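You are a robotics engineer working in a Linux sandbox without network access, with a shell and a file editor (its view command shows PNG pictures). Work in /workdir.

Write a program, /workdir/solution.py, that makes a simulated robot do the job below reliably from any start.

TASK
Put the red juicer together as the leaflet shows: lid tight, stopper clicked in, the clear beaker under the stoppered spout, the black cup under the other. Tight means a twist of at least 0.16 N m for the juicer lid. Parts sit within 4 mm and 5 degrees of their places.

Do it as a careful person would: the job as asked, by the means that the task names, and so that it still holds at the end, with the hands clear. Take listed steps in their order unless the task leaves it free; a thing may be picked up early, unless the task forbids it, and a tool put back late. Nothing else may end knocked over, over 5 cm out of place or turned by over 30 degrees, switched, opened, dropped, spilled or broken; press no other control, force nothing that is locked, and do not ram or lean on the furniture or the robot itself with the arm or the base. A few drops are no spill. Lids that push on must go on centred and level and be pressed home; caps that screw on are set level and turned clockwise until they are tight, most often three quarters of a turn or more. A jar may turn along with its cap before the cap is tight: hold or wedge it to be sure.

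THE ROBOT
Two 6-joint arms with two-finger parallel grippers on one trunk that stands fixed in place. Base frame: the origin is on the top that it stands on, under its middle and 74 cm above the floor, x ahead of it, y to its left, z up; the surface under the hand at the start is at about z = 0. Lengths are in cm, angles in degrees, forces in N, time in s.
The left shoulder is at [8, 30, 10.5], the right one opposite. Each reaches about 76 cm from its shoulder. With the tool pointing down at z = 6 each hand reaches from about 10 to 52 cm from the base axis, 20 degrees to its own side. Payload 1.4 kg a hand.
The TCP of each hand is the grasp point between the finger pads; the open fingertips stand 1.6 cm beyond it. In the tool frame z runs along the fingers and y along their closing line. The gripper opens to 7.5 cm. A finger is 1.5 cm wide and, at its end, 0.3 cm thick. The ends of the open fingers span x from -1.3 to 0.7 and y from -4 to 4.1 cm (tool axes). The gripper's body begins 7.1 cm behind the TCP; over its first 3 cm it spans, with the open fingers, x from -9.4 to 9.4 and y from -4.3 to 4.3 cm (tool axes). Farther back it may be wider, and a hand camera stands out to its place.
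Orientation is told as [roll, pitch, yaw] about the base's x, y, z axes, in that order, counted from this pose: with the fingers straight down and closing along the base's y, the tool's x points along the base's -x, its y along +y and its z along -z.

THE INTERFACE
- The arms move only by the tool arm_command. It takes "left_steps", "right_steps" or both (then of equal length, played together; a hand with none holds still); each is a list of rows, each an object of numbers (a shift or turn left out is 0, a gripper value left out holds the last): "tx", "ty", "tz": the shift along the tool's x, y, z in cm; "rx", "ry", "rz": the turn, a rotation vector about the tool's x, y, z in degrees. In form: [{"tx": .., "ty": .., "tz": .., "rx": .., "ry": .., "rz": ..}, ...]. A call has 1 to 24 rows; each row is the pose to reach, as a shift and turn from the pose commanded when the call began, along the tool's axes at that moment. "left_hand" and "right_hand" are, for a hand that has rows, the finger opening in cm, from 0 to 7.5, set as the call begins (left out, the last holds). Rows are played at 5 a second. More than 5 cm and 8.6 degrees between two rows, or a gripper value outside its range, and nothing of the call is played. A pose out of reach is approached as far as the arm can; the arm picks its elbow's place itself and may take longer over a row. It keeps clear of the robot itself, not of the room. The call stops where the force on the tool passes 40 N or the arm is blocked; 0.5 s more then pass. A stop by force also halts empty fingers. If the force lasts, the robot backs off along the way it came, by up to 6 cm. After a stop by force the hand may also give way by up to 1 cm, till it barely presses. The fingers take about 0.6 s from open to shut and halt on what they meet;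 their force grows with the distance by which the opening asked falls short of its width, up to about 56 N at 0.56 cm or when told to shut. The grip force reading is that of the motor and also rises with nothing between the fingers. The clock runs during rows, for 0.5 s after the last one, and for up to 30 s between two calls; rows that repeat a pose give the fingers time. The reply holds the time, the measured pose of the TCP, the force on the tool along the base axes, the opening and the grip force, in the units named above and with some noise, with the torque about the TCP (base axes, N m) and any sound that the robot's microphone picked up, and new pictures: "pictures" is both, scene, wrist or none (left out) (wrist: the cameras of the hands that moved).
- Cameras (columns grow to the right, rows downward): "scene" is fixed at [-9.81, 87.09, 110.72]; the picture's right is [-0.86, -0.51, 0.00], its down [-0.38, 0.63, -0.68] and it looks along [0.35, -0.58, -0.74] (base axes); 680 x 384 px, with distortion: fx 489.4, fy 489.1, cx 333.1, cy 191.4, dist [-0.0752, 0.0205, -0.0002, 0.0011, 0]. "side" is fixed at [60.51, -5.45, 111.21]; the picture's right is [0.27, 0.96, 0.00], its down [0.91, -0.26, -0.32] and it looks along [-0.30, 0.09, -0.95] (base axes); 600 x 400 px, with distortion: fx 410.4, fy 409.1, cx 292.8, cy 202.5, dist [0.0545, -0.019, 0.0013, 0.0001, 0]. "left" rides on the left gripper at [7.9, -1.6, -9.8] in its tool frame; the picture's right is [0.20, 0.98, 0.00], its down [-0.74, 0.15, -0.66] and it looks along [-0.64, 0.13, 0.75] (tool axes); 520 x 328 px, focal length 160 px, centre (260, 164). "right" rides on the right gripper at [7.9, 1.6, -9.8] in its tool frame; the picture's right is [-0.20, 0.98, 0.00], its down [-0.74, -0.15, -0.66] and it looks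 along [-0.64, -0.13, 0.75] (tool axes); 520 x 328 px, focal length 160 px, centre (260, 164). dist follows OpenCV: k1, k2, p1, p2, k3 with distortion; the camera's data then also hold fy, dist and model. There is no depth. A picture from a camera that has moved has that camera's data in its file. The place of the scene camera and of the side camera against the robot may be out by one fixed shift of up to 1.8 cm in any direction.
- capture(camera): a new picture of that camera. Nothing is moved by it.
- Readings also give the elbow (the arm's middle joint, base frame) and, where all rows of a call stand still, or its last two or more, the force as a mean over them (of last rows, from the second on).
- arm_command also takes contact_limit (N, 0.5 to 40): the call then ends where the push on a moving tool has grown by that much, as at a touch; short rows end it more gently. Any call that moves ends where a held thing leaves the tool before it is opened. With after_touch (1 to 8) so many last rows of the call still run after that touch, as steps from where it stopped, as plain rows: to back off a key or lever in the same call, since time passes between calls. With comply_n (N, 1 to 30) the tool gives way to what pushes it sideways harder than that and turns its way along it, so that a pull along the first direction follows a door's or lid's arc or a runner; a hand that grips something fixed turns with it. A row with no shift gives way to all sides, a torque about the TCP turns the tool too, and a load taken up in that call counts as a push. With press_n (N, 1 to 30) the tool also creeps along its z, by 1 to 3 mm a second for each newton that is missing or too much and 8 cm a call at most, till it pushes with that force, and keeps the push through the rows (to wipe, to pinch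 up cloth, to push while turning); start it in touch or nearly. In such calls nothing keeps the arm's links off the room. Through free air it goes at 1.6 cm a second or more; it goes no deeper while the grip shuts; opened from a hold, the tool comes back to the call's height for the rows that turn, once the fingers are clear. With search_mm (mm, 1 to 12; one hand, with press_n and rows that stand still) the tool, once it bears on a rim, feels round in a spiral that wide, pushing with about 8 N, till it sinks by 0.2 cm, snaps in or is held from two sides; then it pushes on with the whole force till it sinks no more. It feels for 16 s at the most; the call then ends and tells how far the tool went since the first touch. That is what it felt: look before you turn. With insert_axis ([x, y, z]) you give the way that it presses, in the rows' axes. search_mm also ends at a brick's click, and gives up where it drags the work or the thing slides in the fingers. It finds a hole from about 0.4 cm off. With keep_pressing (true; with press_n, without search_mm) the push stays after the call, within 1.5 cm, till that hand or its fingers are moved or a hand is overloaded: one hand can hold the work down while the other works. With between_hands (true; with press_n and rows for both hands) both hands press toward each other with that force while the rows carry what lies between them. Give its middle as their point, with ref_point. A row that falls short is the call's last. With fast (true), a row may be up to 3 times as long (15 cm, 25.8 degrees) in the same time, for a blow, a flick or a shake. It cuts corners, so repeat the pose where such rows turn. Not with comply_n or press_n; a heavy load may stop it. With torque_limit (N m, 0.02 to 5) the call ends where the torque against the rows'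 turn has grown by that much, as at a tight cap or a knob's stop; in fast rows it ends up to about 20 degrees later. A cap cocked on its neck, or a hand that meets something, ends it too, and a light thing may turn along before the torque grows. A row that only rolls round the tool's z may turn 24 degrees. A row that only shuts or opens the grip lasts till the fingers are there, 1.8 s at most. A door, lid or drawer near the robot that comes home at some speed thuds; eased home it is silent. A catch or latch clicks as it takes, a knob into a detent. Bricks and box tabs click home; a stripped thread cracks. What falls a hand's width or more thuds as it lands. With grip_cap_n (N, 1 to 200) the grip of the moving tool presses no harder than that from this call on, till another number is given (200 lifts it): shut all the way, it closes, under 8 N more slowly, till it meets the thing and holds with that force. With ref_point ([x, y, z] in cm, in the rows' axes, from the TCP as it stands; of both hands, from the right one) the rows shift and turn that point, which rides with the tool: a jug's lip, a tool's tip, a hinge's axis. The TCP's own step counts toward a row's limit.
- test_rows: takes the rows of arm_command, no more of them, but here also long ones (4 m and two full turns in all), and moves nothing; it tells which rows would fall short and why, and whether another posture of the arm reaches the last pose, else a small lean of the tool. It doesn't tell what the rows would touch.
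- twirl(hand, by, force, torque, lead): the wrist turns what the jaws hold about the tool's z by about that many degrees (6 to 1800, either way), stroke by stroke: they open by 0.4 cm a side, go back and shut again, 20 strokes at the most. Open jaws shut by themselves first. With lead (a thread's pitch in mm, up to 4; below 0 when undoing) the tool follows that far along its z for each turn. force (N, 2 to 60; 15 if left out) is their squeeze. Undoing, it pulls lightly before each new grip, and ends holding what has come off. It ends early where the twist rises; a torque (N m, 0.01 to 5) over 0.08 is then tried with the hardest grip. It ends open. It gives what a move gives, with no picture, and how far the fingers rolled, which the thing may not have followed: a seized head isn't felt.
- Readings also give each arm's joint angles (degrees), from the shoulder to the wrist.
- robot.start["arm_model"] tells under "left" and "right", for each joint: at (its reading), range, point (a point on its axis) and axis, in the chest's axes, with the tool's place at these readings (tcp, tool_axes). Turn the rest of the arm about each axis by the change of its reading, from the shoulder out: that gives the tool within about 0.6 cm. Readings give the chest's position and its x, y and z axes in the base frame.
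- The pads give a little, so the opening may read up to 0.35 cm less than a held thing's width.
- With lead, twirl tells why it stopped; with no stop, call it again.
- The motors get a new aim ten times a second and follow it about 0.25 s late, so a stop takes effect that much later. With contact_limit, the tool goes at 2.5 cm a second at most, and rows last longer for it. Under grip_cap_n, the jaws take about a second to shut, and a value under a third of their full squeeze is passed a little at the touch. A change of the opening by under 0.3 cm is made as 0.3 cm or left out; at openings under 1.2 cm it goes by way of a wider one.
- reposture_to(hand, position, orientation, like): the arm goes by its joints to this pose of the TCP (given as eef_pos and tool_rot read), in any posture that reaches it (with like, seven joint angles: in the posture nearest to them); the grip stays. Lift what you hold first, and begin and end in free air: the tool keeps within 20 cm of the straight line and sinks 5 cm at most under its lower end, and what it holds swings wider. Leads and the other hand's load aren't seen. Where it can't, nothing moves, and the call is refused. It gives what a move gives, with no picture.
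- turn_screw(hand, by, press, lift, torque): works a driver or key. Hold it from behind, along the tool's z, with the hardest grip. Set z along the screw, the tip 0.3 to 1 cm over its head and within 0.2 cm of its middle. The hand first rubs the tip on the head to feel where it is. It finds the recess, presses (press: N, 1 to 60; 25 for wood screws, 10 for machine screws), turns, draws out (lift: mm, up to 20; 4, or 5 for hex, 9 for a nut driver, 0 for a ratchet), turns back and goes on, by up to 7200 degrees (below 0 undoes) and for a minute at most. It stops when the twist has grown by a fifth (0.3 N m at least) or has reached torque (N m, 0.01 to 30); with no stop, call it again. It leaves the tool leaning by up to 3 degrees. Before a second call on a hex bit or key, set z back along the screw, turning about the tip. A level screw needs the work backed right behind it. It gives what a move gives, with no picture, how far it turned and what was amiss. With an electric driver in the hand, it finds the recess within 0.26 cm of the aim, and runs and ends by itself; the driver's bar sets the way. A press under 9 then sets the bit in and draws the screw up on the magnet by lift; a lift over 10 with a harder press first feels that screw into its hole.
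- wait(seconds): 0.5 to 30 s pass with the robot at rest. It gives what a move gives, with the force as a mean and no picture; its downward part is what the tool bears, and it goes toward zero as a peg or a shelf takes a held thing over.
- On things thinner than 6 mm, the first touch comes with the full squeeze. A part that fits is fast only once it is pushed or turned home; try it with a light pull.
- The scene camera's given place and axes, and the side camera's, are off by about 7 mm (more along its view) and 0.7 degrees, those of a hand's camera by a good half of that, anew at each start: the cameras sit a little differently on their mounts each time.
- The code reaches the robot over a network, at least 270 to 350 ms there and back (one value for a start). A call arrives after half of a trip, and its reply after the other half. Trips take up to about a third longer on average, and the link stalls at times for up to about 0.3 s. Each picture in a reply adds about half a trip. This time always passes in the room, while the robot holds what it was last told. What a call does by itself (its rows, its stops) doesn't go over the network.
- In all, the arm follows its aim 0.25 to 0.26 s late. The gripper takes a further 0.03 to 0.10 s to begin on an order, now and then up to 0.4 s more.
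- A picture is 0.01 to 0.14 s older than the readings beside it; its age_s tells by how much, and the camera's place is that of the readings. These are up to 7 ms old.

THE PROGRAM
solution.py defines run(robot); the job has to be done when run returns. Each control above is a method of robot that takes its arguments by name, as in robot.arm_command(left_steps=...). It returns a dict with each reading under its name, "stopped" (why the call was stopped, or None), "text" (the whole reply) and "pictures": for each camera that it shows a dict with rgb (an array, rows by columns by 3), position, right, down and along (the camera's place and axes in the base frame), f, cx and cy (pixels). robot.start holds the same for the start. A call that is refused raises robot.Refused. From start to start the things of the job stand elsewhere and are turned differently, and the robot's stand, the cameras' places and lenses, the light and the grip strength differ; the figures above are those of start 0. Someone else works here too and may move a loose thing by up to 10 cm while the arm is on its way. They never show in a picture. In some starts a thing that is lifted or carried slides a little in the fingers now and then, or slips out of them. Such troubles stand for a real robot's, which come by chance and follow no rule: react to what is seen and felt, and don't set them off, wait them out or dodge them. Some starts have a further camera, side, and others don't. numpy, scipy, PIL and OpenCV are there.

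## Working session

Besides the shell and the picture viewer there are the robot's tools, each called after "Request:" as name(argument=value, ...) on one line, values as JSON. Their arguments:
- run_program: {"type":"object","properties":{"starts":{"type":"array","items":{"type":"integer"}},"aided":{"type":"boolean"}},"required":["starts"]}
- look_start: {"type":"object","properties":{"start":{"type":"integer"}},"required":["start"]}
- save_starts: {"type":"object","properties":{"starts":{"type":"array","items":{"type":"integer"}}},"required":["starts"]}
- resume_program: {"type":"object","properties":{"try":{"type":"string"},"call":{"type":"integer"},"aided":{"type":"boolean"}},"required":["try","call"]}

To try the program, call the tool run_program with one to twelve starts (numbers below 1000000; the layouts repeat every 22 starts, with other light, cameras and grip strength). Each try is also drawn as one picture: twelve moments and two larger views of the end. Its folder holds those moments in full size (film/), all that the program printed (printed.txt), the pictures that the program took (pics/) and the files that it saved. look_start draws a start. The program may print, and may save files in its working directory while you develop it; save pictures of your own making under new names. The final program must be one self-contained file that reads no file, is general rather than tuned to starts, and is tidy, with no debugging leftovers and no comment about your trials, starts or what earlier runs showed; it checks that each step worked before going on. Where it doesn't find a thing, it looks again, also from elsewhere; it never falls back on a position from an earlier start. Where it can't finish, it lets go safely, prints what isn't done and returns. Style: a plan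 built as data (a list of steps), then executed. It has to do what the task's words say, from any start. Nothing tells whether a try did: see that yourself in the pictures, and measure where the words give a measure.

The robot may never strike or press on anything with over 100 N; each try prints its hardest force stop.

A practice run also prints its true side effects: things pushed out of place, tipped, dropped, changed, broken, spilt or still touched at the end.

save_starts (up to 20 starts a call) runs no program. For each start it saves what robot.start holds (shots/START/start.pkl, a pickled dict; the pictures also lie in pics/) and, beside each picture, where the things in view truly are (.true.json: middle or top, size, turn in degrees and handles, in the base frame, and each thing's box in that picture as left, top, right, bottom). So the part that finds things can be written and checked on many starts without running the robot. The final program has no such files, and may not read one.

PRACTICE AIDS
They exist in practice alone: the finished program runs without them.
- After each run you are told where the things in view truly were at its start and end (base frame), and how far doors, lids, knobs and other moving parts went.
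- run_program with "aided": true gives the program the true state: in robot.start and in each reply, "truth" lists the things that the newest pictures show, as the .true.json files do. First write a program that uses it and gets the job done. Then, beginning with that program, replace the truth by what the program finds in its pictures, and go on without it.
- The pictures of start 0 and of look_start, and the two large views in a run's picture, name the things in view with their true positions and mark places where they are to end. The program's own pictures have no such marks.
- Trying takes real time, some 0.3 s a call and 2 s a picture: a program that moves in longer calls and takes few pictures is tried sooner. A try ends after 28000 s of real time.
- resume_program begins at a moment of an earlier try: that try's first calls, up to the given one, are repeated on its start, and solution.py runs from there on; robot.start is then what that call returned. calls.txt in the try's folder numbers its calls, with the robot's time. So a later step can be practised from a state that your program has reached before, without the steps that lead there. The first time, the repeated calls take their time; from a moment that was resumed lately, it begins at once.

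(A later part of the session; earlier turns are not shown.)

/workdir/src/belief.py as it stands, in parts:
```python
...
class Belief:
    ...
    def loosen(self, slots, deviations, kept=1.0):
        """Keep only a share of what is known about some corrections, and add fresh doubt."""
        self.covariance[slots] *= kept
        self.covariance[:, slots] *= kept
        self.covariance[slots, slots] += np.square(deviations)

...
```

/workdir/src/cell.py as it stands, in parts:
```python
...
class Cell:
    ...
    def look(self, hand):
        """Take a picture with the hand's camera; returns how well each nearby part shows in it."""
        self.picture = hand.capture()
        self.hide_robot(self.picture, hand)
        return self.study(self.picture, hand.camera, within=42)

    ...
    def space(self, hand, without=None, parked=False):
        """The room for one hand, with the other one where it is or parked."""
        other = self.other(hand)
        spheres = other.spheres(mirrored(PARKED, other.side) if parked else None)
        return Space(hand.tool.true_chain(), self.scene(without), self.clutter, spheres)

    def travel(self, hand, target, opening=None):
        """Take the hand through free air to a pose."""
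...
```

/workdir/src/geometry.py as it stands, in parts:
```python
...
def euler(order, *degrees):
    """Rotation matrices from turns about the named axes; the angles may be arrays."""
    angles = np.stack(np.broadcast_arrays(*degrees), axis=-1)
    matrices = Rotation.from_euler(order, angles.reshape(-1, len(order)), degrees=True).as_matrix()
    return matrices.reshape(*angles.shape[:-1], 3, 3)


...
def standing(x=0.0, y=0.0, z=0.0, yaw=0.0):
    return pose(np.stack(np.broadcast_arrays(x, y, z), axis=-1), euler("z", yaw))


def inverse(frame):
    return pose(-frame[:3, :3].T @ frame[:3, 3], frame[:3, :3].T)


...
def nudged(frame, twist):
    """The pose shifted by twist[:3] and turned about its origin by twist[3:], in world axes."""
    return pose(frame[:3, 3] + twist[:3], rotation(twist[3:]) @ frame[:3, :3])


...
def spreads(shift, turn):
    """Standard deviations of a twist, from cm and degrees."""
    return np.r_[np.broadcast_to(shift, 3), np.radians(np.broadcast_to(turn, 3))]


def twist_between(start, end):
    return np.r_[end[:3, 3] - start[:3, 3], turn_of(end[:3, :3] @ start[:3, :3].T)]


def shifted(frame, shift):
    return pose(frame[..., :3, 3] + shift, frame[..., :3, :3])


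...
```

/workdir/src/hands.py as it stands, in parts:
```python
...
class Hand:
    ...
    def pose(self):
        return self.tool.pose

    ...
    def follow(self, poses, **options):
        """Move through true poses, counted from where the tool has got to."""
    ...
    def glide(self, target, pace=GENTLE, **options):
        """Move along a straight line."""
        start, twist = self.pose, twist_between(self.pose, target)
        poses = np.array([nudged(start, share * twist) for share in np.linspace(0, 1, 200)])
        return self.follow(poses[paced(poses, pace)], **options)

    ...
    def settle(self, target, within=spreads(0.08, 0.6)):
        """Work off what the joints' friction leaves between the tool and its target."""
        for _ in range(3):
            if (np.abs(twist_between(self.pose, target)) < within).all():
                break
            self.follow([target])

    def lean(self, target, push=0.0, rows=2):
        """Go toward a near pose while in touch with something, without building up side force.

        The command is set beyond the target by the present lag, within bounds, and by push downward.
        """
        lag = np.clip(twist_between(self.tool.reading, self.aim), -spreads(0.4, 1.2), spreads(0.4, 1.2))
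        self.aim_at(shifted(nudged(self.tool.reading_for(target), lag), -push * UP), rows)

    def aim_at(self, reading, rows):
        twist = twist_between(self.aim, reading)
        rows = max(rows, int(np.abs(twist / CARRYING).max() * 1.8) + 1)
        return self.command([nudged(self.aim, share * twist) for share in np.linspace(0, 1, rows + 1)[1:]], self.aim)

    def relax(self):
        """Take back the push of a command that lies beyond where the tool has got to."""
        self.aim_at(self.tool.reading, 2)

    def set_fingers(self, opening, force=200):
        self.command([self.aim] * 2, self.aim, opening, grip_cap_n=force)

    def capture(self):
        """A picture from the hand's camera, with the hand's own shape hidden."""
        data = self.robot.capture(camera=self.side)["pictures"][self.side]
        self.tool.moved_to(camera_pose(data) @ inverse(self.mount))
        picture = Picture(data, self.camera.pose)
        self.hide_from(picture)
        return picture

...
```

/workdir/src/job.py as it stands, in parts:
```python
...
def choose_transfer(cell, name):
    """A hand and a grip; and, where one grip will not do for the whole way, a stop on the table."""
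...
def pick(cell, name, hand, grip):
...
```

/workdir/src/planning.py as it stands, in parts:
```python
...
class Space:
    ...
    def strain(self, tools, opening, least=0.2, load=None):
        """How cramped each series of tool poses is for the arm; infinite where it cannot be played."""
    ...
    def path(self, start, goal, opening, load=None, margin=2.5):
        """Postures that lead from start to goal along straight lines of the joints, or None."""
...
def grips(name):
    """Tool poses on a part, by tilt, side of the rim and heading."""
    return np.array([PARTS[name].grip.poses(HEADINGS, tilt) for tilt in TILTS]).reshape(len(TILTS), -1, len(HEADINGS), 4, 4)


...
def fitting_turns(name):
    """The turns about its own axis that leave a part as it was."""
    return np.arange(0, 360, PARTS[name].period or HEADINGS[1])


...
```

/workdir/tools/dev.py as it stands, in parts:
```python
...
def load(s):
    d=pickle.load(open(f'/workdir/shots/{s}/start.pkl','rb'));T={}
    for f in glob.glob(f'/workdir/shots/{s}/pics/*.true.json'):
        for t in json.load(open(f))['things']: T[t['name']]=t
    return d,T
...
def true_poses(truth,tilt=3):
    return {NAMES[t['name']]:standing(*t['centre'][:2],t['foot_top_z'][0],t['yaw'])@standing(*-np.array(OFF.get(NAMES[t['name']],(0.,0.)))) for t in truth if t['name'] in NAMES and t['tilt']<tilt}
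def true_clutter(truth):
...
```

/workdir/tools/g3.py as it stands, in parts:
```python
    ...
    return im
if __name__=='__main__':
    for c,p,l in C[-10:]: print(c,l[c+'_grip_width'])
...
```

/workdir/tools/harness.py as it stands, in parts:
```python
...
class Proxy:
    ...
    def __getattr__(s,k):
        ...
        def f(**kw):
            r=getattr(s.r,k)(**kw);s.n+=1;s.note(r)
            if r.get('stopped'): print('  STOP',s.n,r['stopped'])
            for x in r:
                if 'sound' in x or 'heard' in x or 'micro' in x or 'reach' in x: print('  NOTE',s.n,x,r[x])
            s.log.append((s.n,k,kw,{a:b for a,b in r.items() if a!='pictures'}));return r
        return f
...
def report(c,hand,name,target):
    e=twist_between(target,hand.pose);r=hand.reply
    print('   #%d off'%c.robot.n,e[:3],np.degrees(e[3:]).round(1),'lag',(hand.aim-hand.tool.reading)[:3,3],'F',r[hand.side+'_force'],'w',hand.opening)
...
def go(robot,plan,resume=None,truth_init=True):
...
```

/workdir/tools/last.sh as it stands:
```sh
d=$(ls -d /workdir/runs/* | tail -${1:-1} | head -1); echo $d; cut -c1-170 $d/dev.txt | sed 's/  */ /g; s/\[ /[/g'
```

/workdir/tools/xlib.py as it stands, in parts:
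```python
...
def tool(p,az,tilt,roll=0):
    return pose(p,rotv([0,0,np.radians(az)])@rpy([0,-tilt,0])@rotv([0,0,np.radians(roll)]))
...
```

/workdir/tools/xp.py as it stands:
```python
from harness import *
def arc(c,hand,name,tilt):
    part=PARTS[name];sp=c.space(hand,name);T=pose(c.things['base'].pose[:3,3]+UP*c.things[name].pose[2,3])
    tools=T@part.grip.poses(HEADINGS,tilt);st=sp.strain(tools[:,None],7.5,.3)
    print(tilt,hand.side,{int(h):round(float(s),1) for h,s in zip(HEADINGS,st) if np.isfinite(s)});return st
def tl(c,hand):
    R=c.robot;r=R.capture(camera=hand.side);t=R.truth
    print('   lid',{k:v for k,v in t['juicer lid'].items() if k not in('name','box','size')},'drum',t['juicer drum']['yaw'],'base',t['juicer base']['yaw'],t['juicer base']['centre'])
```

```bash
cd /workdir
tools/py - <<'E'
from dev import *
ks=set()
for r in ('009_start0','011_start0','012_start0','013_start0','014_start0'):
    for n,k,kw,rep in pickle.load(open(f'runs/{r}/log.pkl','rb')):
        for x in rep:
            if x not in ks: ks.add(x);print(r,n,repr(x),str(rep[x])[:60].replace('\n',' '))
E
cat > solution.py <<'E'
import sys; sys.path.insert(0,'/workdir/tools')
from xp import *
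SEATS['pusher'].place=(0,0,21.25);SEATS['pusher'].way=(0,0,9.0)
def fix(c):
    c.put('lid',c.things['base'],c.things['base'].pose@pose((0,0,18.8)),spreads(.1,1));h=c.hands[1];h.glide(shifted(h.pose,HOVER))
def run(robot): go(robot,[None]*7+[(fix,),(fit,'hopper'),(fit,'pusher')],('013_start0',7))
E
```

```text
009_start0 1 'stopped' None
009_start0 1 'text' time_s: 3.7 left_eef_pos: [24.95, 48.15, 21.48] left_tool_ro
009_start0 1 'time_s' 3.7
009_start0 1 'left_eef_pos' [24.95, 48.15, 21.48]
009_start0 1 'left_tool_rot' [1.2, -59.7, 43.4]
009_start0 1 'left_force' [1.6, -0.6, 2.7]
009_start0 1 'left_moment' [-0.01, 0.03, 0.0]
009_start0 1 'left_grip_width' 7.5
009_start0 1 'left_grip_force' 0.0
009_start0 1 'left_joint angles' [-42.7, -43.7, 0.0, 129.4, 34.7, 91.8, 0.3]
009_start0 1 'left_elbow' [-5.9, 19.01, 29.59]
009_start0 1 'right_eef_pos' [39.84, -29.64, 11.9]
009_start0 1 'right_tool_rot' [0.3, 1.8, 0.0]
009_start0 1 'right_force' [-0.5, 0.5, 0.0]
009_start0 1 'right_moment' [0.02, -0.04, 0.0]
009_start0 1 'right_grip_width' 7.5
009_start0 1 'right_grip_force' 0.1
009_start0 1 'right_joint angles' [0.4, 26.6, 0.0, 73.3, 81.9, 89.7, 0.4]
009_start0 1 'right_elbow' [19.8, -29.9, 34.09]
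009_start0 1 "left joints allow a turn about the tool's z of" [120.0, -120.0]
009_start0 1 'chest position' [0.0, -0.02, 10.5]
009_start0 1 'chest axes' [[1.0, 0.0, 0.0], [0.0, 1.0, 0.0], [0.0, 0.0, 1.0]]
009_start0 1 'truth' [{'name': 'juicer base', 'centre': [49.1, -4.4, 9.0], 'size'
009_start0 2 "right joints allow a turn about the tool's z of" [120.0, -120.0]
009_start0 3 'taken' 
009_start0 34 'left_mean force' [0.71, 0.67, 1.61]
009_start0 34 'right_mean force' [0.27, -0.13, 0.51]
012_start0 163 'stopped in row 5 (right hand)' the held thing left the tool; the commanded pose is now the 
013_start0 214 'stopped in row 3 (right hand)' the torque grew by the amount asked; the commanded pose is n
```

Request:
resume_program(try="013_start0", call=217, aided=true)

```text
start 0: the program ran to its end; ended at 497 s after 51 calls; force stops 0; side effects: none; picture: runs/015_start0/film.png
truly, at the start (base frame, cm): juicer base middle [49.1, -4.4, 9.0], turned -102.0 degrees; juicer drum middle [42.3, 27.1, 3.8], turned -81.0 degrees; wiper frame middle [21.8, 31.4, 2.5], turned -93.0 degrees; juicer strainer middle [45.9, 9.5, 3.2], turned 85.0 degrees; auger middle [10.8, 0.5, 3.7], turned -179.0 degrees; hopper middle [21.3, -35.5, 2.6], turned 32.0 degrees; pusher middle [34.9, -2.7, 4.5], turned 76.0 degrees; juice beaker middle [25.5, 9.4, 5.3], turned 44.0 degrees; pulp cup middle [47.8, -39.8, 5.3], turned -130.0 degrees; juicer lid middle [52.0, -22.8, 3.8], turned 178.0 degrees; spout stopper middle [32.1, -26.6, 1.3], turned 60.0 degrees; leaflet middle [61.9, 29.0, 13.3], turned -90.0 degrees; beet shot bottle middle [37.0, -51.5, 4.1], turned -121.0 degrees; berry shot bottle middle [45.5, -52.0, 4.1], turned -80.0 degrees; carrot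 shot bottle middle [28.5, -51.0, 4.1], turned -84.0 degrees; melon shot bottle middle [43.0, -59.2, 4.1], turned -113.0 degrees
truly, at the end (base frame, cm): juicer base middle [49.1, -4.4, 9.0], turned -102.0 degrees; juicer drum middle [48.9, -4.1, 16.3], turned -102.0 degrees; wiper frame middle [47.7, -4.0, 15.6], turned -102.0 degrees; juicer strainer middle [47.7, -4.1, 16.3], turned 74.0 degrees; auger middle [47.7, -4.1, 16.8], turned 82.0 degrees; hopper middle [47.7, -4.1, 26.9], turned 136.0 degrees; pusher middle [47.7, -4.2, 25.8], turned 48.0 degrees; juice beaker middle [25.5, 9.4, 5.3], turned 44.0 degrees; pulp cup middle [47.8, -39.8, 5.3], turned -130.0 degrees; juicer lid middle [47.7, -4.1, 22.5], turned -111.0 degrees; spout stopper middle [32.1, -26.6, 1.3], turned 60.0 degrees; orange slice middle [25.2, 67.9, 1.7], turned -90.0 degrees; pineapple ring middle [33.6, 67.9, 1.7], turned 111.0 degrees; kiwi slice middle [16.8, 67.9, 1.7], turned 178.0 degrees; pineapple ring middle [8.4, 67.9, 1.7], turned 44.0 degrees; pineapple ring middle [25.2, 76.3, 1.7], turned -23.0 degrees
real 211 s
```

```bash
cd /workdir; tools/last.sh
```

```text
/workdir/runs/015_start0
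STEP 7 fix [] call 217 t0 cpu1
 strainer true [0.12 -0.08 13.1 ] y176 t0 | est [-0.13 0.07 13.12] y-180 t0.4
 auger true [0.1 0.02 13.1 ] y-176 t0 | est [-0. -0. 13.1] y0 t0.0
 lid true [0.1 0.02 18.8 ] y-8 t0 | est [-0. 0. 18.8] y0 t0.0
STEP 8 fit ['hopper'] call 218 t3 cpu1
 transfer 5.1 right 60 False
 L39 #220 hop59 cup97 sto93
 L40 #226 hop75 cup96 sto96
 in hand [-0.01 -0.1 -0.2 0.76 1.27 -1.36] 0.3
 L41 #229 dru9 lid46 hop83 str31 aug8
 #233 off [-0.08 0.08 1.95] [-0.2 0.4 0.1] lag [0.13 -0.27 0.04] F [3.3, 2.5, 4.1] w 0.3
 #234 off [-0.17 -0.08 1.76] [1.1 -1.8 -0. ] lag [0.29 -0.18 -1.27] F [0.7, 0.4, 3.8] w 0.3
 L42 #235 dru64 lid45 hop81 str39 aug0
 #236 off [-0.18 -0.03 1.79] [1.1 -1.4 0.1] lag [0.04 -0.07 0.06] F [-0.4, -1.3, -1.0] w 0.3
 L43 #239 lid18 hop86
 auger true [-0. -0. 13.1] y-176 t0 | est [-0. -0. 13.1] y0 t0.0
 hopper true [-0. -0. 24.3] y-122 t0 | est [-0.1 -0.14 24.41] y-120 t0.3
 lid true [-0. -0. 18.8] y-9 t0 | est [-0. 0. 18.8] y0 t0.0
STEP 9 fit ['pusher'] call 239 t88 cpu9
 transfer 7.0 right 65 False
 L44 #241 bas70 dru54 pus80 lid82 wip55
 L45 #247 bas76 dru53 pus78 lid86 wip57
 in hand [-0.02 0.03 0.02 -0.15 0.5 0.19] 2.45
 L46 #249 hop95 pus86
 #257 off [0.14 0.03 7.31] [-0. 0.3 -0. ] lag [-0.16 -0.07 0.33] F [2.0, 0.2, 0.2] w 2.45
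 #258 off [-0.02 -0.08 5.81] [-0.3 0.2 -0.1] lag [-0.13 0.01 0.33] F [1.5, 0.8, 0.3] w 2.45
 #259 off [0.05 0.04 4.26] [-0.2 0. 0. ] lag [-0.18 -0.03 0.38] F [2.3, 0.9, 0.4] w 2.45
 #260 off [0.01 0.02 2.8 ] [-0.2 0. 0. ] lag [-0.2 -0.05 0.33] F [1.1, 1.7, 0.9] w 2.45
 #261 off [-0.08 0.08 1.28] [0.1 -0.1 -0. ] lag [-0.11 -0.12 0.35] F [-1.9, -0.8, -2.2] w 2.45
 #262 off [0.09 0.04 0.12] [0.6 -0.7 -0. ] lag [-0.21 -0.17 0. ] F [1.0, -0.2, 2.2] w 2.45
 #263 off [-0.04 -0.05 0.12] [1.3 -1.9 -0. ] lag [-0.18 -0.1 -1.49] F [-0.2, 0.2, 3.9] w 2.45
 L47 #264 dru63 bas28 lid34 hop79 pus35 str35 aug3
 #265 off [-0.05 -0.01 0.15] [1. -1.8 -0.2] lag [-0.06 0.01 0.02] F [-3.0, -1.9, -3.5] w 2.45
 L48 #268 lid58 hop74 pus56
 hopper true [-0. -0. 24.3] y-122 t0 | est [-0.06 -0.12 24.33] y-120 t0.2
 pusher true [0.1 0.02 21.3 ] y150 t0 | est [-0.12 0.19 21.41] y150 t1.7
 lid true [-0. -0. 18.8] y-9 t0 | est [-0.01 0.03 18.77] y-0 t0.3
END 10 call 268 t211 cpu21
```

```bash
cd /workdir
cat > solution.py <<'E'
import sys; sys.path.insert(0,'/workdir/tools')
from xp import *
def ts(c,hand):
    R=c.robot;r=R.capture(camera=hand.side);t=R.truth
    print('   ',[(n,t[n]['centre'],t[n]['tilt']) for n in ('spout stopper','juicer drum','juicer base')])
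def stop(c):
    name='stopper';hand,grip,st=choose_transfer(c,name);pick(c,name,hand,grip)
    thing=c.things[name];space=c.space(hand,name);turns=fitting_turns(name);par=c.things['drum'];goal=pose((-9.22,0,2.4))
    tools=par.pose@goal@standing(yaw=turns)@inverse(thing.local)
    strains=space.strain(shifted(tools[:,None],np.linspace(0*UP,2.5*UP,3)),hand.opening+1,0);print(strains)
    local=goal@standing(yaw=turns[strains.argmin()]);target=lambda: par.pose@local@inverse(thing.local)
    c.travel(hand,shifted(target(),2.5*UP));c.belief.loosen(thing.slots,spreads(.1,1));c.look(hand);hand.settle(shifted(target(),1.7*UP));c.look(hand);hand.settle(shifted(target(),1.7*UP))
    hand.lean(shifted(target(),.7*UP),0,4);c.report(hand,name,target());ts(c,hand)
    for k in range(9):
        hand.aim_at(shifted(hand.aim,-.7*UP),3);c.report(hand,name,target());r=hand.reply
        extra={x:r[x] for x in r if not x.startswith(('left','right','chest','t','pictures','stopped'))};print(extra,r['stopped'])
        if k%2: ts(c,hand)
        if extra: print(r['text']);break
    hand.relax();ts(c,hand);hand.set_fingers(3.5);c.put(name,par,par.pose@local,spreads(.3,2));hand.load=None;hand.glide(shifted(hand.pose,HOVER));c.look(hand)
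def run(robot): go(robot,[None]*10+[(stop,)],('015_start0',10))
E
```

```text
(no output)
```

Request:
resume_program(try="015_start0", call=268, aided=true)

```text
start 0: the program ran to its end; ended at 605 s after 41 calls; force stops 0; side effects: none; picture: runs/016_start0/film.png
truly, at the start (base frame, cm): juicer base middle [49.1, -4.4, 9.0], turned -102.0 degrees; juicer drum middle [42.3, 27.1, 3.8], turned -81.0 degrees; wiper frame middle [21.8, 31.4, 2.5], turned -93.0 degrees; juicer strainer middle [45.9, 9.5, 3.2], turned 85.0 degrees; auger middle [10.8, 0.5, 3.7], turned -179.0 degrees; hopper middle [21.3, -35.5, 2.6], turned 32.0 degrees; pusher middle [34.9, -2.7, 4.5], turned 76.0 degrees; juice beaker middle [25.5, 9.4, 5.3], turned 44.0 degrees; pulp cup middle [47.8, -39.8, 5.3], turned -130.0 degrees; juicer lid middle [52.0, -22.8, 3.8], turned 178.0 degrees; spout stopper middle [32.1, -26.6, 1.3], turned 60.0 degrees; leaflet middle [61.9, 29.0, 13.3], turned -90.0 degrees; beet shot bottle middle [37.0, -51.5, 4.1], turned -121.0 degrees; berry shot bottle middle [45.5, -52.0, 4.1], turned -80.0 degrees; carrot shot bottle middle [28.5, -51.0, 4.1], turned -84.0 degrees; melon shot bottle middle [43.0, -59.2, 4.1], turned -113.0 degrees
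truly, at the end (base frame, cm): juicer base middle [49.1, -4.4, 9.0], turned -102.0 degrees; juicer drum middle [48.9, -4.1, 16.3], turned -103.0 degrees; wiper frame middle [47.8, -4.1, 15.6], turned -103.0 degrees; juicer strainer middle [47.7, -4.1, 16.3], turned 73.0 degrees; auger middle [47.7, -4.1, 16.8], turned 80.0 degrees; hopper middle [47.8, -4.2, 26.9], turned 134.0 degrees; pusher middle [47.8, -4.3, 25.8], turned 47.0 degrees; juice beaker middle [25.5, 9.4, 5.3], turned 44.0 degrees; pulp cup middle [47.8, -39.8, 5.3], turned -130.0 degrees; juicer lid middle [47.8, -4.1, 22.5], turned -112.0 degrees; spout stopper middle [49.8, 4.9, 16.3], turned 77.0 degrees; carrot shot bottle middle [28.5, -51.0, 4.1], turned -84.0 degrees; ginger shot bottle middle [26.0, -58.5, 4.1], turned -125.0 degrees; beet shot bottle middle [37.0, -51.5, 4.1], turned -121.0 degrees; coconut shot bottle middle [34.0, -59.0, 4.1], turned -117.0 degrees; kale shot bottle middle [26.0, -67.0, 4.1], turned -88.0 degrees
real 307 s
```

```bash
cd /workdir; tools/last.sh
```

```text
/workdir/runs/016_start0
STEP 10 stop [] call 268 t0 cpu1
 transfer 5.7 left 50 False
 L49 #272 cup100 sto100
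 L50 #279 cup99 sto90
 in hand [-0.22 0.04 -0.15 -0.07 0.44 0.11] 2.02
[inf inf inf inf inf inf inf inf inf inf inf inf inf inf 6.09 4.15 3.29 3.2 3.34 4.06 9.01 inf inf inf inf inf inf inf inf inf inf inf inf
 inf inf inf]
 L51 #282 bas83 dru76 lid79 wip42 hop80 str16 pus63 aug22 sto94
 L52 #286 bas79 dru84 lid95 wip45 hop67 str6 pus5 aug83 sto75
 #290 off [0.01 -0.04 1.03] [-0.1 -0.6 -0. ] lag [0.1 0.2 0.06] F [2.4, 0.1, 3.4] w 2.12
 [('spout stopper', [49.6, 4.7, 17.2], 0), ('juicer drum', [48.9, -4.1, 16.3], 0), ('juicer base', [49.1, -4.4, 9.0], 0)]
 #292 off [0.16 -0.15 0.91] [-0.4 -1.2 -0. ] lag [-0.04 0.3 -0.54] F [1.2, 1.4, 4.7] w 2.12
{} None
 #293 off [0.15 -0.11 0.79] [-0.7 -1.9 -0.1] lag [-0.01 0.26 -1.14] F [-1.2, 2.0, 5.0] w 2.12
{} None
 [('spout stopper', [49.8, 4.8, 17.1], 2), ('juicer drum', [48.9, -4.1, 16.3], 0), ('juicer base', [49.1, -4.4, 9.0], 0)]
 #295 off [0.15 -0.07 0.69] [-1.2 -2.6 -0.1] lag [0.01 0.2 -1.76] F [-1.5, 3.6, 5.5] w 2.12
{} None
 #296 off [0.11 -0.02 0.6 ] [-1.5 -3.3 -0.1] lag [0.06 0.15 -2.39] F [-2.6, 4.0, 5.5] w 2.12
{} None
 [('spout stopper', [49.8, 4.8, 17.0], 3), ('juicer drum', [48.9, -4.1, 16.3], 0), ('juicer base', [49.1, -4.4, 9.0], 0)]
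 #298 off [0.11 -0.06 -0.17] [-1.5 -3. -0.1] lag [0.06 0.19 -2.31] F [-3.6, 4.5, 9.0] w 2.12
{} None
 #299 off [0.12 -0.04 -0.23] [-1.9 -3.5 -0.1] lag [0.06 0.16 -2.97] F [-2.4, 4.0, 10.4] w 2.12
{} None
 [('spout stopper', [49.8, 4.8, 16.3], 4), ('juicer drum', [49.0, -4.1, 16.3], 0), ('juicer base', [49.1, -4.4, 9.0], 0)]
 #301 off [0.16 0.02 -0.34] [-2.6 -3.6 -0.2] lag [0.03 0.08 -3.57] F [-3.3, 5.5, 13.0] w 2.12
{} None
 #302 off [0.17 0.07 -0.44] [-3. -4.5 -0.2] lag [0.05 0.02 -4.19] F [-5.2, 4.8, 13.2] w 2.12
{} None
 [('spout stopper', [49.9, 4.9, 16.2], 5), ('juicer drum', [49.0, -4.1, 16.4], 1), ('juicer base', [49.1, -4.4, 9.0], 0)]
 #304 off [0.2 0.06 -0.56] [-3.3 -4.8 -0. ] lag [0.03 0.03 -4.79] F [-5.5, 7.2, 14.0] w 2.12
{} None
 [('spout stopper', [49.8, 4.9, 16.4], 5), ('juicer drum', [48.9, -4.1, 16.3], 0), ('juicer base', [49.1, -4.4, 9.0], 0)]
 L53 #309 bas82 dru77 lid94 wip45 hop76 str12 pus38 sto91
 pusher true [0.17 0.14 21.3 ] y149 t0 | est [-0.08 0.17 21.34] y150 t1.5
 lid true [-0.02 0.1 18.8 ] y-10 t0 | est [-0.01 0.05 18.72] y-0 t0.1
 stopper true [-9.24 0.18 15. ] y179 t0 | est [-9.21 0.07 15.04] y171 t0.1
END 11 call 309 t307 cpu73
```

```bash
cd /workdir; tools/py - <<'E'
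from dev import *
ks=set()
for n,k,kw,rep in pickle.load(open(f'runs/016_start0/log.pkl','rb')):
    for x in rep:
        if x not in ks and not x.startswith(('left','right','chest')): ks.add(x);print(n,repr(x),str(rep[x])[:100].replace('\n',' '))
    if n==298: print(rep['text'])
E
cut -c1-100 runs/016_start0/calls.txt | tail -42 | tr '\n' ';'
```

```text
269 'stopped' None
269 'text' time_s: 503.1 left_eef_pos: [25.96, 48.33, 23.31] left_tool_rot: [-6.8, -65.2, 51.1] left_force: [0.
269 'time_s' 503.1
269 'truth' [{'name': 'juicer base', 'centre': [49.1, -4.4, 9.0], 'size': [12.4, 15.8, 18.0], 'yaw': -102.0, 'ti
272 'taken' 
time_s: 591.5
left_eef_pos: [48.43, 4.58, 18.99]
left_tool_rot: [2.3, -57.0, -62.4]
left_force: [-3.6, 4.5, 9.0]
left_moment: [0.14, 0.14, 0.03]
left_grip_width: 2.12
left_grip_force: 55.3
left_joint angles: [23.0, 14.6, 0.0, 88.4, 25.9, 60.0, -23.5]
left_elbow: [14.0, 26.6, 35.99]
right_eef_pos: [25.21, -48.46, 25.23]
right_tool_rot: [-2.2, -61.8, -41.6]
right_force: [1.1, -1.2, 0.6]
right_moment: [-0.02, 0.04, 0.01]
right_grip_width: 3.55
right_grip_force: 0.1
right_joint angles: [-43.2, -41.5, 0.0, 121.5, 38.3, 90.8, -0.8]
right_elbow: [-5.3, -19.4, 30.31]
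left joints allow a turn about the tool's z of: [90.0, -140.0]
chest position: [0.0, -0.02, 10.5]
chest axes: [[1.0, 0.0, 0.0001], [0.0, 1.0, 0.0], [-0.0001, 0.0, 1.0]]
268 496.9 s capture;269 503.1 s arm_command;270 538.7 s arm_command;271 540.8 s arm_command;272 541.1 s capture;273 543.4 s arm_command;274 544.5 s arm_command;275 545.5 s arm_command;276 546.6 s arm_command;277 548.0 s arm_command;278 549.7 s arm_command;279 550.0 s capture;280 570.5 s arm_command;281 572.8 s arm_command;282 573.1 s capture;283 574.9 s arm_command;284 576.0 s arm_command;285 577.0 s arm_command;286 577.4 s capture;287 578.9 s arm_command;288 580.0 s arm_command;289 581.0 s arm_command;290 582.7 s arm_command;291 583.0 s capture;292 584.7 s arm_command;293 586.1 s arm_command;294 586.5 s capture;295 588.1 s arm_command;296 589.6 s arm_command;297 589.9 s capture;298 591.5 s arm_command;299 593.0 s arm_command;300 593.3 s capture;301 595.0 s arm_command;302 596.4 s arm_command;303 596.8 s capture;304 598.4 s arm_command;305 599.9 s arm_command;306 600.2 s capture;307 601.8 s arm_command;308 603.9 s arm_command;309 604.2 s capture;
```

View /workdir/runs/016_start0/film.png

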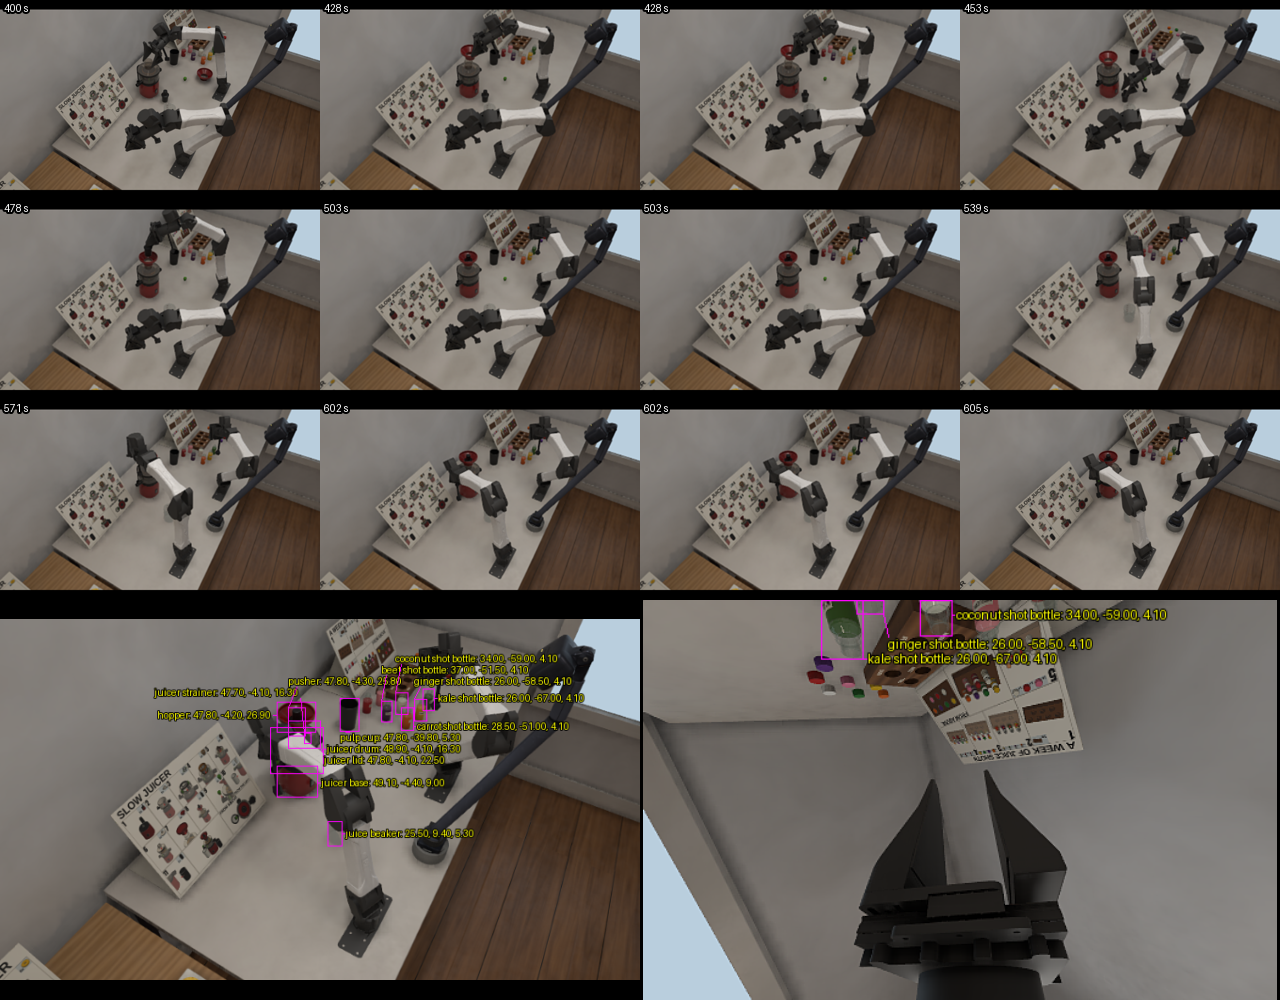

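```bash
cd /workdir; ls runs/016_start0/pics/*.png | tr '\n' ' '; tools/py - <<'E'
from dev import *
ims=[]
fs=sorted(glob.glob('runs/016_start0/pics/*left.png'))
fs=[fs[i] for i in (-8,-7,-5,-4,-2,-1)]
for f in fs:
    im=cv2.imread(f)[::-1,::-1];y=170 if f==fs[-1] else 140;ims.append(cv2.resize(im[y:y+90,215:305],None,fx=6,fy=6,interpolation=cv2.INTER_CUBIC))
im=np.vstack([np.hstack(ims[:3]),np.hstack(ims[3:])])
cv2.imwrite('view/b.png',np.uint8(255*(im/200.).clip(0,1)**.6))
E
```

```text
runs/016_start0/pics/315_right.png runs/016_start0/pics/321_left.png runs/016_start0/pics/328_left.png runs/016_start0/pics/332_left.png runs/016_start0/pics/336_left.png runs/016_start0/pics/341_left.png runs/016_start0/pics/344_left.png runs/016_start0/pics/347_left.png runs/016_start0/pics/350_left.png runs/016_start0/pics/353_left.png runs/016_start0/pics/356_left.png runs/016_start0/pics/360_left.png 
```

View /workdir/view/b.png

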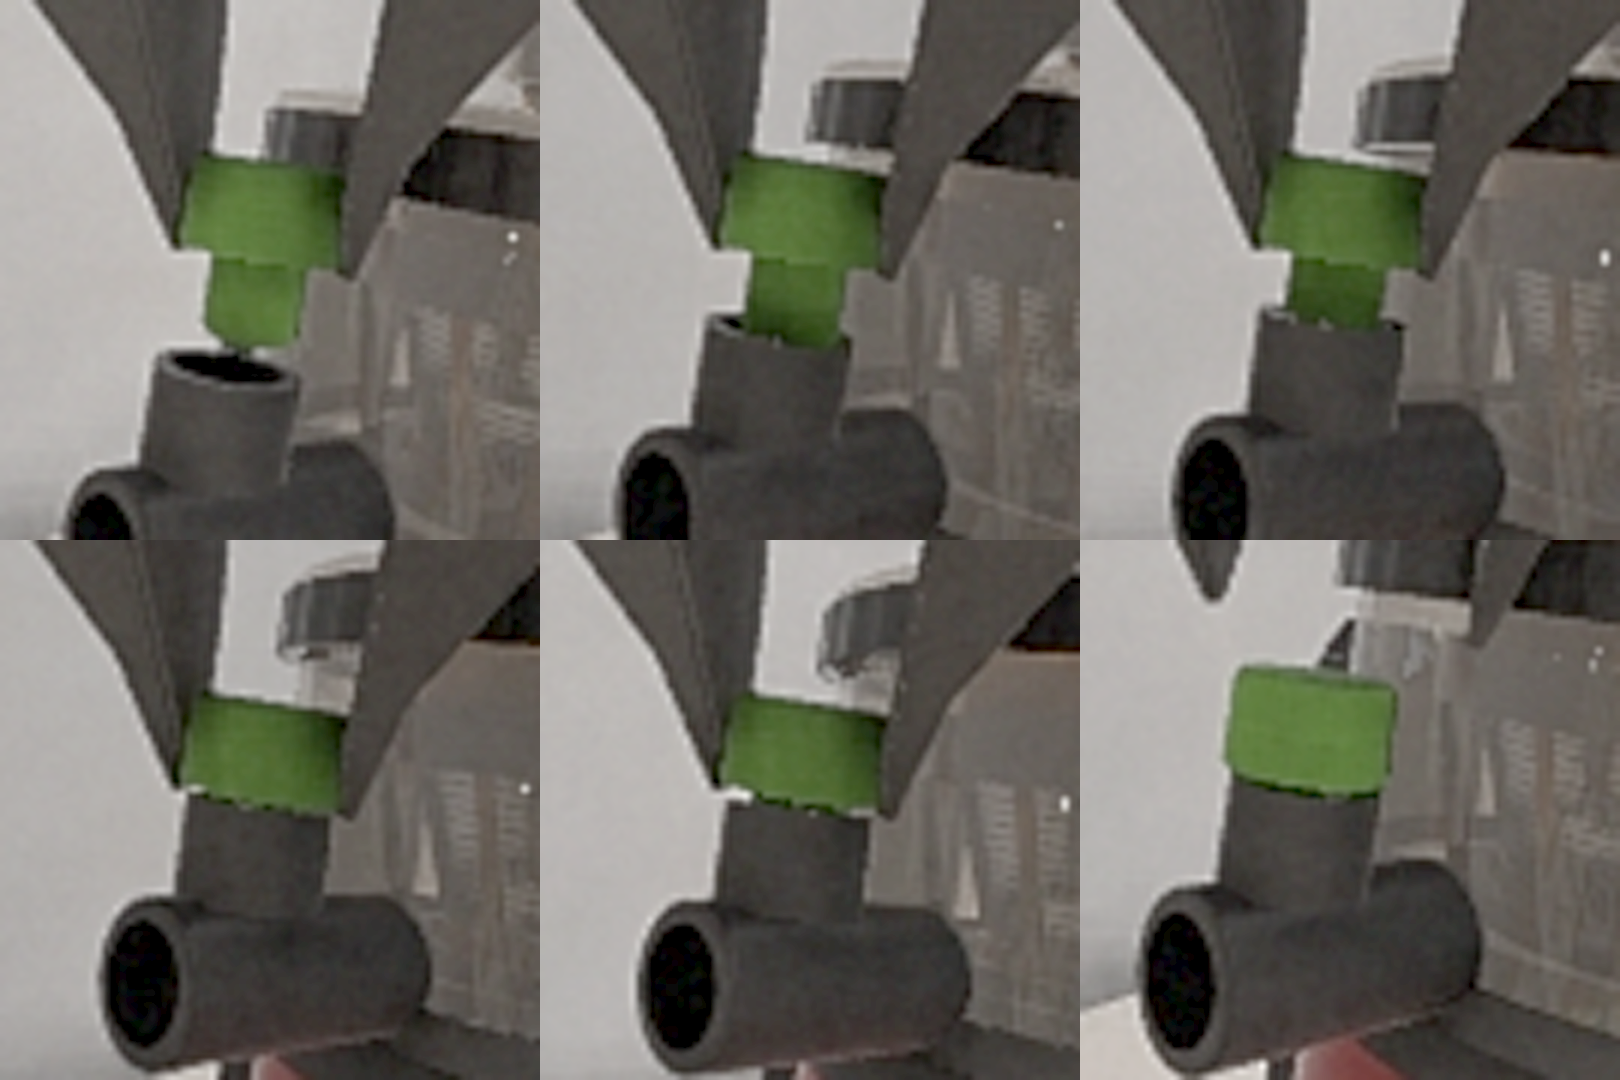

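```bash
cd /workdir; cat > solution.py <<'E'
import sys; sys.path.insert(0,'/workdir/tools')
from xp import *
def ts(c,hand):
    R=c.robot;r=R.capture(camera=hand.side);t=R.truth
    print('   ',[(t[n]['centre'],t[n]['foot_top_z'],t[n]['tilt']) for n in ('spout stopper','juicer drum')],[x for x in r if x not in('stopped','text','time_s','truth','taken','pictures')])
def extra(hand):
    r=hand.reply;e={x:r[x] for x in r if not x.startswith(('left','right','chest')) and x not in ('text','time_s','truth','pictures','stopped')}
    if e: print('EXTRA',e)
    return e
def stop(c):
    name='stopper';hand=c.hands[0];thing=c.things[name]
    G=thing.pose@grips(name).reshape(-1,4,4);P=shifted(hand.pose,-HOVER)
    T=G[np.argmin([np.linalg.norm(twist_between(P,g)[3:]) for g in G])]
    hand.glide(T);hand.settle(T);hand.set_fingers(0,200);T=hand.pose;R0=hand.tool.reading;ts(c,hand)
    def pull():
        for k in range(4):
            hand.aim_at(shifted(hand.aim,.4*UP),2);c.report(hand,name,T);extra(hand)
            if hand.pose[2,3]-T[2,3]>.5: break
        ts(c,hand)
    print('PULL');pull();hand.follow([T]*2)
    print('PUSH')
    for k in range(1,11):
        lag=twist_between(hand.tool.reading,hand.aim);lag[2]=-.65*k
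        hand.aim_at(nudged(R0,lag),3);c.report(hand,name,T);e=extra(hand)
        if k%3==0 or e: ts(c,hand)
        if e: break
    hand.relax();hand.relax();ts(c,hand);T=hand.pose
    print('PULL');pull();hand.follow([T]*2);hand.set_fingers(3.5);ts(c,hand)
def run(robot): go(robot,[None]*11+[(stop,)],('016_start0',11))
E
```

```text
(no output)
```

Request:
resume_program(try="016_start0", call=309, aided=true)

```text
start 0: the program ran to its end; ended at 640 s after 30 calls; force stops 0; side effects: none; picture: runs/017_start0/film.png
truly, at the start (base frame, cm): juicer base middle [49.1, -4.4, 9.0], turned -102.0 degrees; juicer drum middle [42.3, 27.1, 3.8], turned -81.0 degrees; wiper frame middle [21.8, 31.4, 2.5], turned -93.0 degrees; juicer strainer middle [45.9, 9.5, 3.2], turned 85.0 degrees; auger middle [10.8, 0.5, 3.7], turned -179.0 degrees; hopper middle [21.3, -35.5, 2.6], turned 32.0 degrees; pusher middle [34.9, -2.7, 4.5], turned 76.0 degrees; juice beaker middle [25.5, 9.4, 5.3], turned 44.0 degrees; pulp cup middle [47.8, -39.8, 5.3], turned -130.0 degrees; juicer lid middle [52.0, -22.8, 3.8], turned 178.0 degrees; spout stopper middle [32.1, -26.6, 1.3], turned 60.0 degrees; leaflet middle [61.9, 29.0, 13.3], turned -90.0 degrees; beet shot bottle middle [37.0, -51.5, 4.1], turned -121.0 degrees; berry shot bottle middle [45.5, -52.0, 4.1], turned -80.0 degrees; carrot shot bottle middle [28.5, -51.0, 4.1], turned -84.0 degrees; melon shot bottle middle [43.0, -59.2, 4.1], turned -113.0 degrees
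truly, at the end (base frame, cm): juicer base middle [49.1, -4.4, 9.0], turned -102.0 degrees; juicer drum middle [48.9, -4.2, 16.3], turned -102.0 degrees; wiper frame middle [47.8, -4.1, 15.6], turned -103.0 degrees; juicer strainer middle [47.7, -4.2, 16.3], turned 73.0 degrees; auger middle [47.7, -4.1, 16.8], turned 80.0 degrees; hopper middle [47.8, -4.2, 26.9], turned 134.0 degrees; pusher middle [47.8, -4.3, 25.8], turned 47.0 degrees; juice beaker middle [25.5, 9.4, 5.3], turned 44.0 degrees; pulp cup middle [47.8, -39.8, 5.3], turned -130.0 degrees; juicer lid middle [47.8, -4.2, 22.5], turned -111.0 degrees; spout stopper middle [49.6, 5.0, 16.8], turned 69.0 degrees; carrot shot bottle middle [28.5, -51.0, 4.1], turned -84.0 degrees; ginger shot bottle middle [26.0, -58.5, 4.1], turned -125.0 degrees; beet shot bottle middle [37.0, -51.5, 4.1], turned -121.0 degrees; coconut shot bottle middle [34.0, -59.0, 4.1], turned -117.0 degrees; kale shot bottle middle [26.0, -67.0, 4.1], turned -88.0 degrees
real 117 s
```

```bash
cd /workdir; tools/last.sh
```

```text
/workdir/runs/017_start0
STEP 11 stop [] call 309 t0 cpu2
 [([49.6, 4.8, 16.3], [15.0, 17.6], 1), ([48.9, -4.2, 16.3], [12.5, 20.0], 0)] []
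PULL
 #314 off [0.02 -0.01 0.13] [0. 0.1 0. ] lag [0.1 0.24 0.43] F [-1.2, -0.7, 0.5] w 2.1
 #315 off [0.05 0.01 0.62] [-0. 0. 0.1] lag [0.07 0.22 0.34] F [-1.9, 0.1, -1.3] w 2.1
 [([49.6, 4.8, 16.9], [15.7, 18.2], 0), ([48.9, -4.2, 16.3], [12.5, 20.0], 0)] []
PUSH
 #318 off [0.06 -0.18 0.01] [-0.6 -0.3 -0.4] lag [0.04 0.4 -0.67] F [2.5, -0.2, 3.1] w 2.1
 #319 off [0.04 -0.11 -0.13] [-1. -1.2 -0.2] lag [0.04 0.49 -1.2 ] F [-2.3, 1.7, 3.4] w 2.1
 #320 off [0.12 0.05 -0.16] [-0.8 -1.2 0. ] lag [-0.05 0.42 -1.82] F [0.3, 0.2, 3.9] w 2.1
 [([49.7, 4.8, 16.3], [15.0, 17.6], 2), ([48.9, -4.2, 16.3], [12.5, 20.0], 0)] []
 #322 off [0.03 -0.16 -0.24] [-0.5 -0.8 -0. ] lag [-0.05 0.57 -2.39] F [-3.3, 2.7, 5.0] w 2.1
 #323 off [0.08 -0.18 -0.28] [-0.3 -0.4 -0.2] lag [-0.11 0.74 -2.98] F [-4.8, 2.0, 5.3] w 2.1
 #324 off [0.09 -0.1 -0.34] [-0.4 -0.6 -0.2] lag [-0.18 0.83 -3.57] F [-2.2, 1.8, 8.4] w 2.1
 [([49.8, 4.8, 16.3], [15.0, 17.6], 1), ([48.9, -4.2, 16.3], [12.5, 20.0], 0)] []
 #326 off [0.11 -0.08 -0.39] [-0.7 -0.7 -0.3] lag [-0.26 0.89 -4.18] F [-3.1, 1.2, 10.0] w 2.1
 #327 off [0.12 -0.13 -0.46] [-0.7 -0.6 -0.4] lag [-0.35 1. -4.75] F [-5.1, 3.5, 9.3] w 2.1
 #328 off [0.13 -0.11 -0.51] [-0.8 -0.8 -0.1] lag [-0.45 1.09 -5.37] F [-2.7, 3.4, 12.8] w 2.1
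 [([49.8, 4.8, 16.2], [14.9, 17.5], 2), ([49.0, -4.1, 16.3], [12.4, 20.3], 1)] []
 #330 off [0.14 -0.11 -0.6 ] [-0.6 -0.3 0. ] lag [-0.57 1.19 -5.93] F [-5.4, 3.7, 10.8] w 2.1
 [([49.8, 4.8, 16.3], [15.0, 17.6], 2), ([48.9, -4.2, 16.3], [12.5, 20.0], 0)] []
PULL
 #334 off [-0.08 0.01 0.09] [0.1 0.3 0.1] lag [0.04 -0.02 0.74] F [-2.5, 0.2, -1.9] w 2.1
 #335 off [-0.14 0.03 1.25] [0.1 0.4 -0. ] lag [0.62 -0.29 2.77] F [-1.7, 1.3, 0.2] w 2.1
 [([49.7, 4.8, 17.5], [16.3, 18.8], 1), ([48.9, -4.2, 16.3], [12.5, 20.0], 0)] []
 [([49.6, 5.0, 16.8], [15.2, 18.4], 15), ([48.9, -4.2, 16.3], [12.5, 20.0], 0)] []
 pusher true [0.17 0.14 21.3 ] y149 t0 | est [-0.08 0.17 21.34] y150 t1.5
 lid true [0.07 0.12 18.8 ] y-9 t0 | est [-0.01 0.05 18.72] y-0 t0.1
 stopper true [-9.3 -0.04 15.2 ] y171 t15 | est [-9.21 0.07 15.04] y171 t0.1
END 12 call 339 t117 cpu2
```

```bash
cd /workdir
cat > solution.py <<'E'
import sys; sys.path.insert(0,'/workdir/tools')
from xp import *
def ts(c,hand):
    R=c.robot;r=R.capture(camera=hand.side);t=R.truth
    print('   ',[(t[n]['centre'],t[n]['foot_top_z'],t[n]['tilt']) for n in ('spout stopper','juicer drum')],[x for x in r if x not in('stopped','text','time_s','truth','taken','pictures')])
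def extra(hand):
    r=hand.reply;e={x:r[x] for x in r if not x.startswith(('left','right','chest')) and x not in ('text','time_s','truth','pictures','stopped')}
    if e: print('EXTRA',e)
    return e
def options(c,hand):
    S=c.things['drum'].pose@pose((-9.22,0,2.55))
    G=np.array([S@standing(yaw=h)@pose(axes=euler('y',-90)@TOOL_DOWN@euler('z',r))@pose((-.1,0,-.6)) for h in HEADINGS for r in (90,-90)])
    st=c.space(hand).strain(np.stack([G,G@pose((0,0,-2)),G@pose((0,0,-4))],1),7.5,.2);print(hand.side,{(HEADINGS[i//2],i%2):round(s,1) for i,s in enumerate(st) if s<99})
    return G[st.argmin()]
def stop(c):
    name='stopper';hand=c.hands[0];thing=c.things[name];T=options(c,hand)
    c.travel(hand,T@pose((0,0,-4)),7.5);c.look(hand);T=options(c,hand);hand.glide(T);hand.settle(T);c.look(hand)
    for f in (8,12,16,20,25,30,40,200):
        hand.set_fingers(0,f);c.report(hand,name,T);print(f,hand.reply['left_grip_force']);e=extra(hand)
        if e: print(hand.reply['text'])
        if e or f in (20,200): ts(c,hand)
    hand.set_fingers(7.5);extra(hand);hand.glide(T@pose((0,0,-4)));c.look(hand);ts(c,hand)
def run(robot): go(robot,[None]*11+[(stop,)],('016_start0',11))
if __name__=='__main__':
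    c=pickle.load(open('runs/016_start0/ck11.pkl','rb'));options(c,c.hands[0])
E
tools/py solution.py
```

```text
left {(np.float64(30.0), 0): np.float64(2.7), (np.float64(40.0), 0): np.float64(3.0), (np.float64(40.0), 1): np.float64(2.2), (np.float64(50.0), 0): np.float64(3.1), (np.float64(50.0), 1): np.float64(2.4), (np.float64(60.0), 0): np.float64(3.4), (np.float64(60.0), 1): np.float64(2.8), (np.float64(70.0), 1): np.float64(3.1), (np.float64(80.0), 1): np.float64(3.2), (np.float64(90.0), 1): np.float64(3.1)}
```

Request:
resume_program(try="016_start0", call=309, aided=true)

```text
start 0: the program ran to its end; ended at 639 s after 22 calls; force stops 0; side effects: none; picture: runs/018_start0/film.png
truly, at the start (base frame, cm): juicer base middle [49.1, -4.4, 9.0], turned -102.0 degrees; juicer drum middle [42.3, 27.1, 3.8], turned -81.0 degrees; wiper frame middle [21.8, 31.4, 2.5], turned -93.0 degrees; juicer strainer middle [45.9, 9.5, 3.2], turned 85.0 degrees; auger middle [10.8, 0.5, 3.7], turned -179.0 degrees; hopper middle [21.3, -35.5, 2.6], turned 32.0 degrees; pusher middle [34.9, -2.7, 4.5], turned 76.0 degrees; juice beaker middle [25.5, 9.4, 5.3], turned 44.0 degrees; pulp cup middle [47.8, -39.8, 5.3], turned -130.0 degrees; juicer lid middle [52.0, -22.8, 3.8], turned 178.0 degrees; spout stopper middle [32.1, -26.6, 1.3], turned 60.0 degrees; leaflet middle [61.9, 29.0, 13.3], turned -90.0 degrees; beet shot bottle middle [37.0, -51.5, 4.1], turned -121.0 degrees; berry shot bottle middle [45.5, -52.0, 4.1], turned -80.0 degrees; carrot shot bottle middle [28.5, -51.0, 4.1], turned -84.0 degrees; melon shot bottle middle [43.0, -59.2, 4.1], turned -113.0 degrees
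truly, at the end (base frame, cm): juicer base middle [49.1, -4.4, 9.0], turned -102.0 degrees; juicer drum middle [48.8, -4.2, 16.3], turned -101.0 degrees; wiper frame middle [47.7, -4.2, 15.6], turned -101.0 degrees; juicer strainer middle [47.6, -4.3, 16.3], turned 75.0 degrees; auger middle [47.7, -4.1, 16.8], turned 81.0 degrees; hopper middle [47.7, -4.3, 26.9], turned 136.0 degrees; pusher middle [47.7, -4.3, 25.8], turned 49.0 degrees; juice beaker middle [25.5, 9.4, 5.3], turned 44.0 degrees; pulp cup middle [47.8, -39.8, 5.3], turned -130.0 degrees; juicer lid middle [47.7, -4.2, 22.5], turned -110.0 degrees; spout stopper middle [49.4, 4.8, 16.2], turned 81.0 degrees; carrot shot bottle middle [28.5, -51.0, 4.1], turned -84.0 degrees; ginger shot bottle middle [26.0, -58.5, 4.1], turned -125.0 degrees; beet shot bottle middle [37.0, -51.5, 4.1], turned -121.0 degrees; leaflet middle [61.9, 29.0, 13.3], turned -90.0 degrees; coconut shot bottle middle [34.0, -59.0, 4.1], turned -117.0 degrees
real 111 s
```

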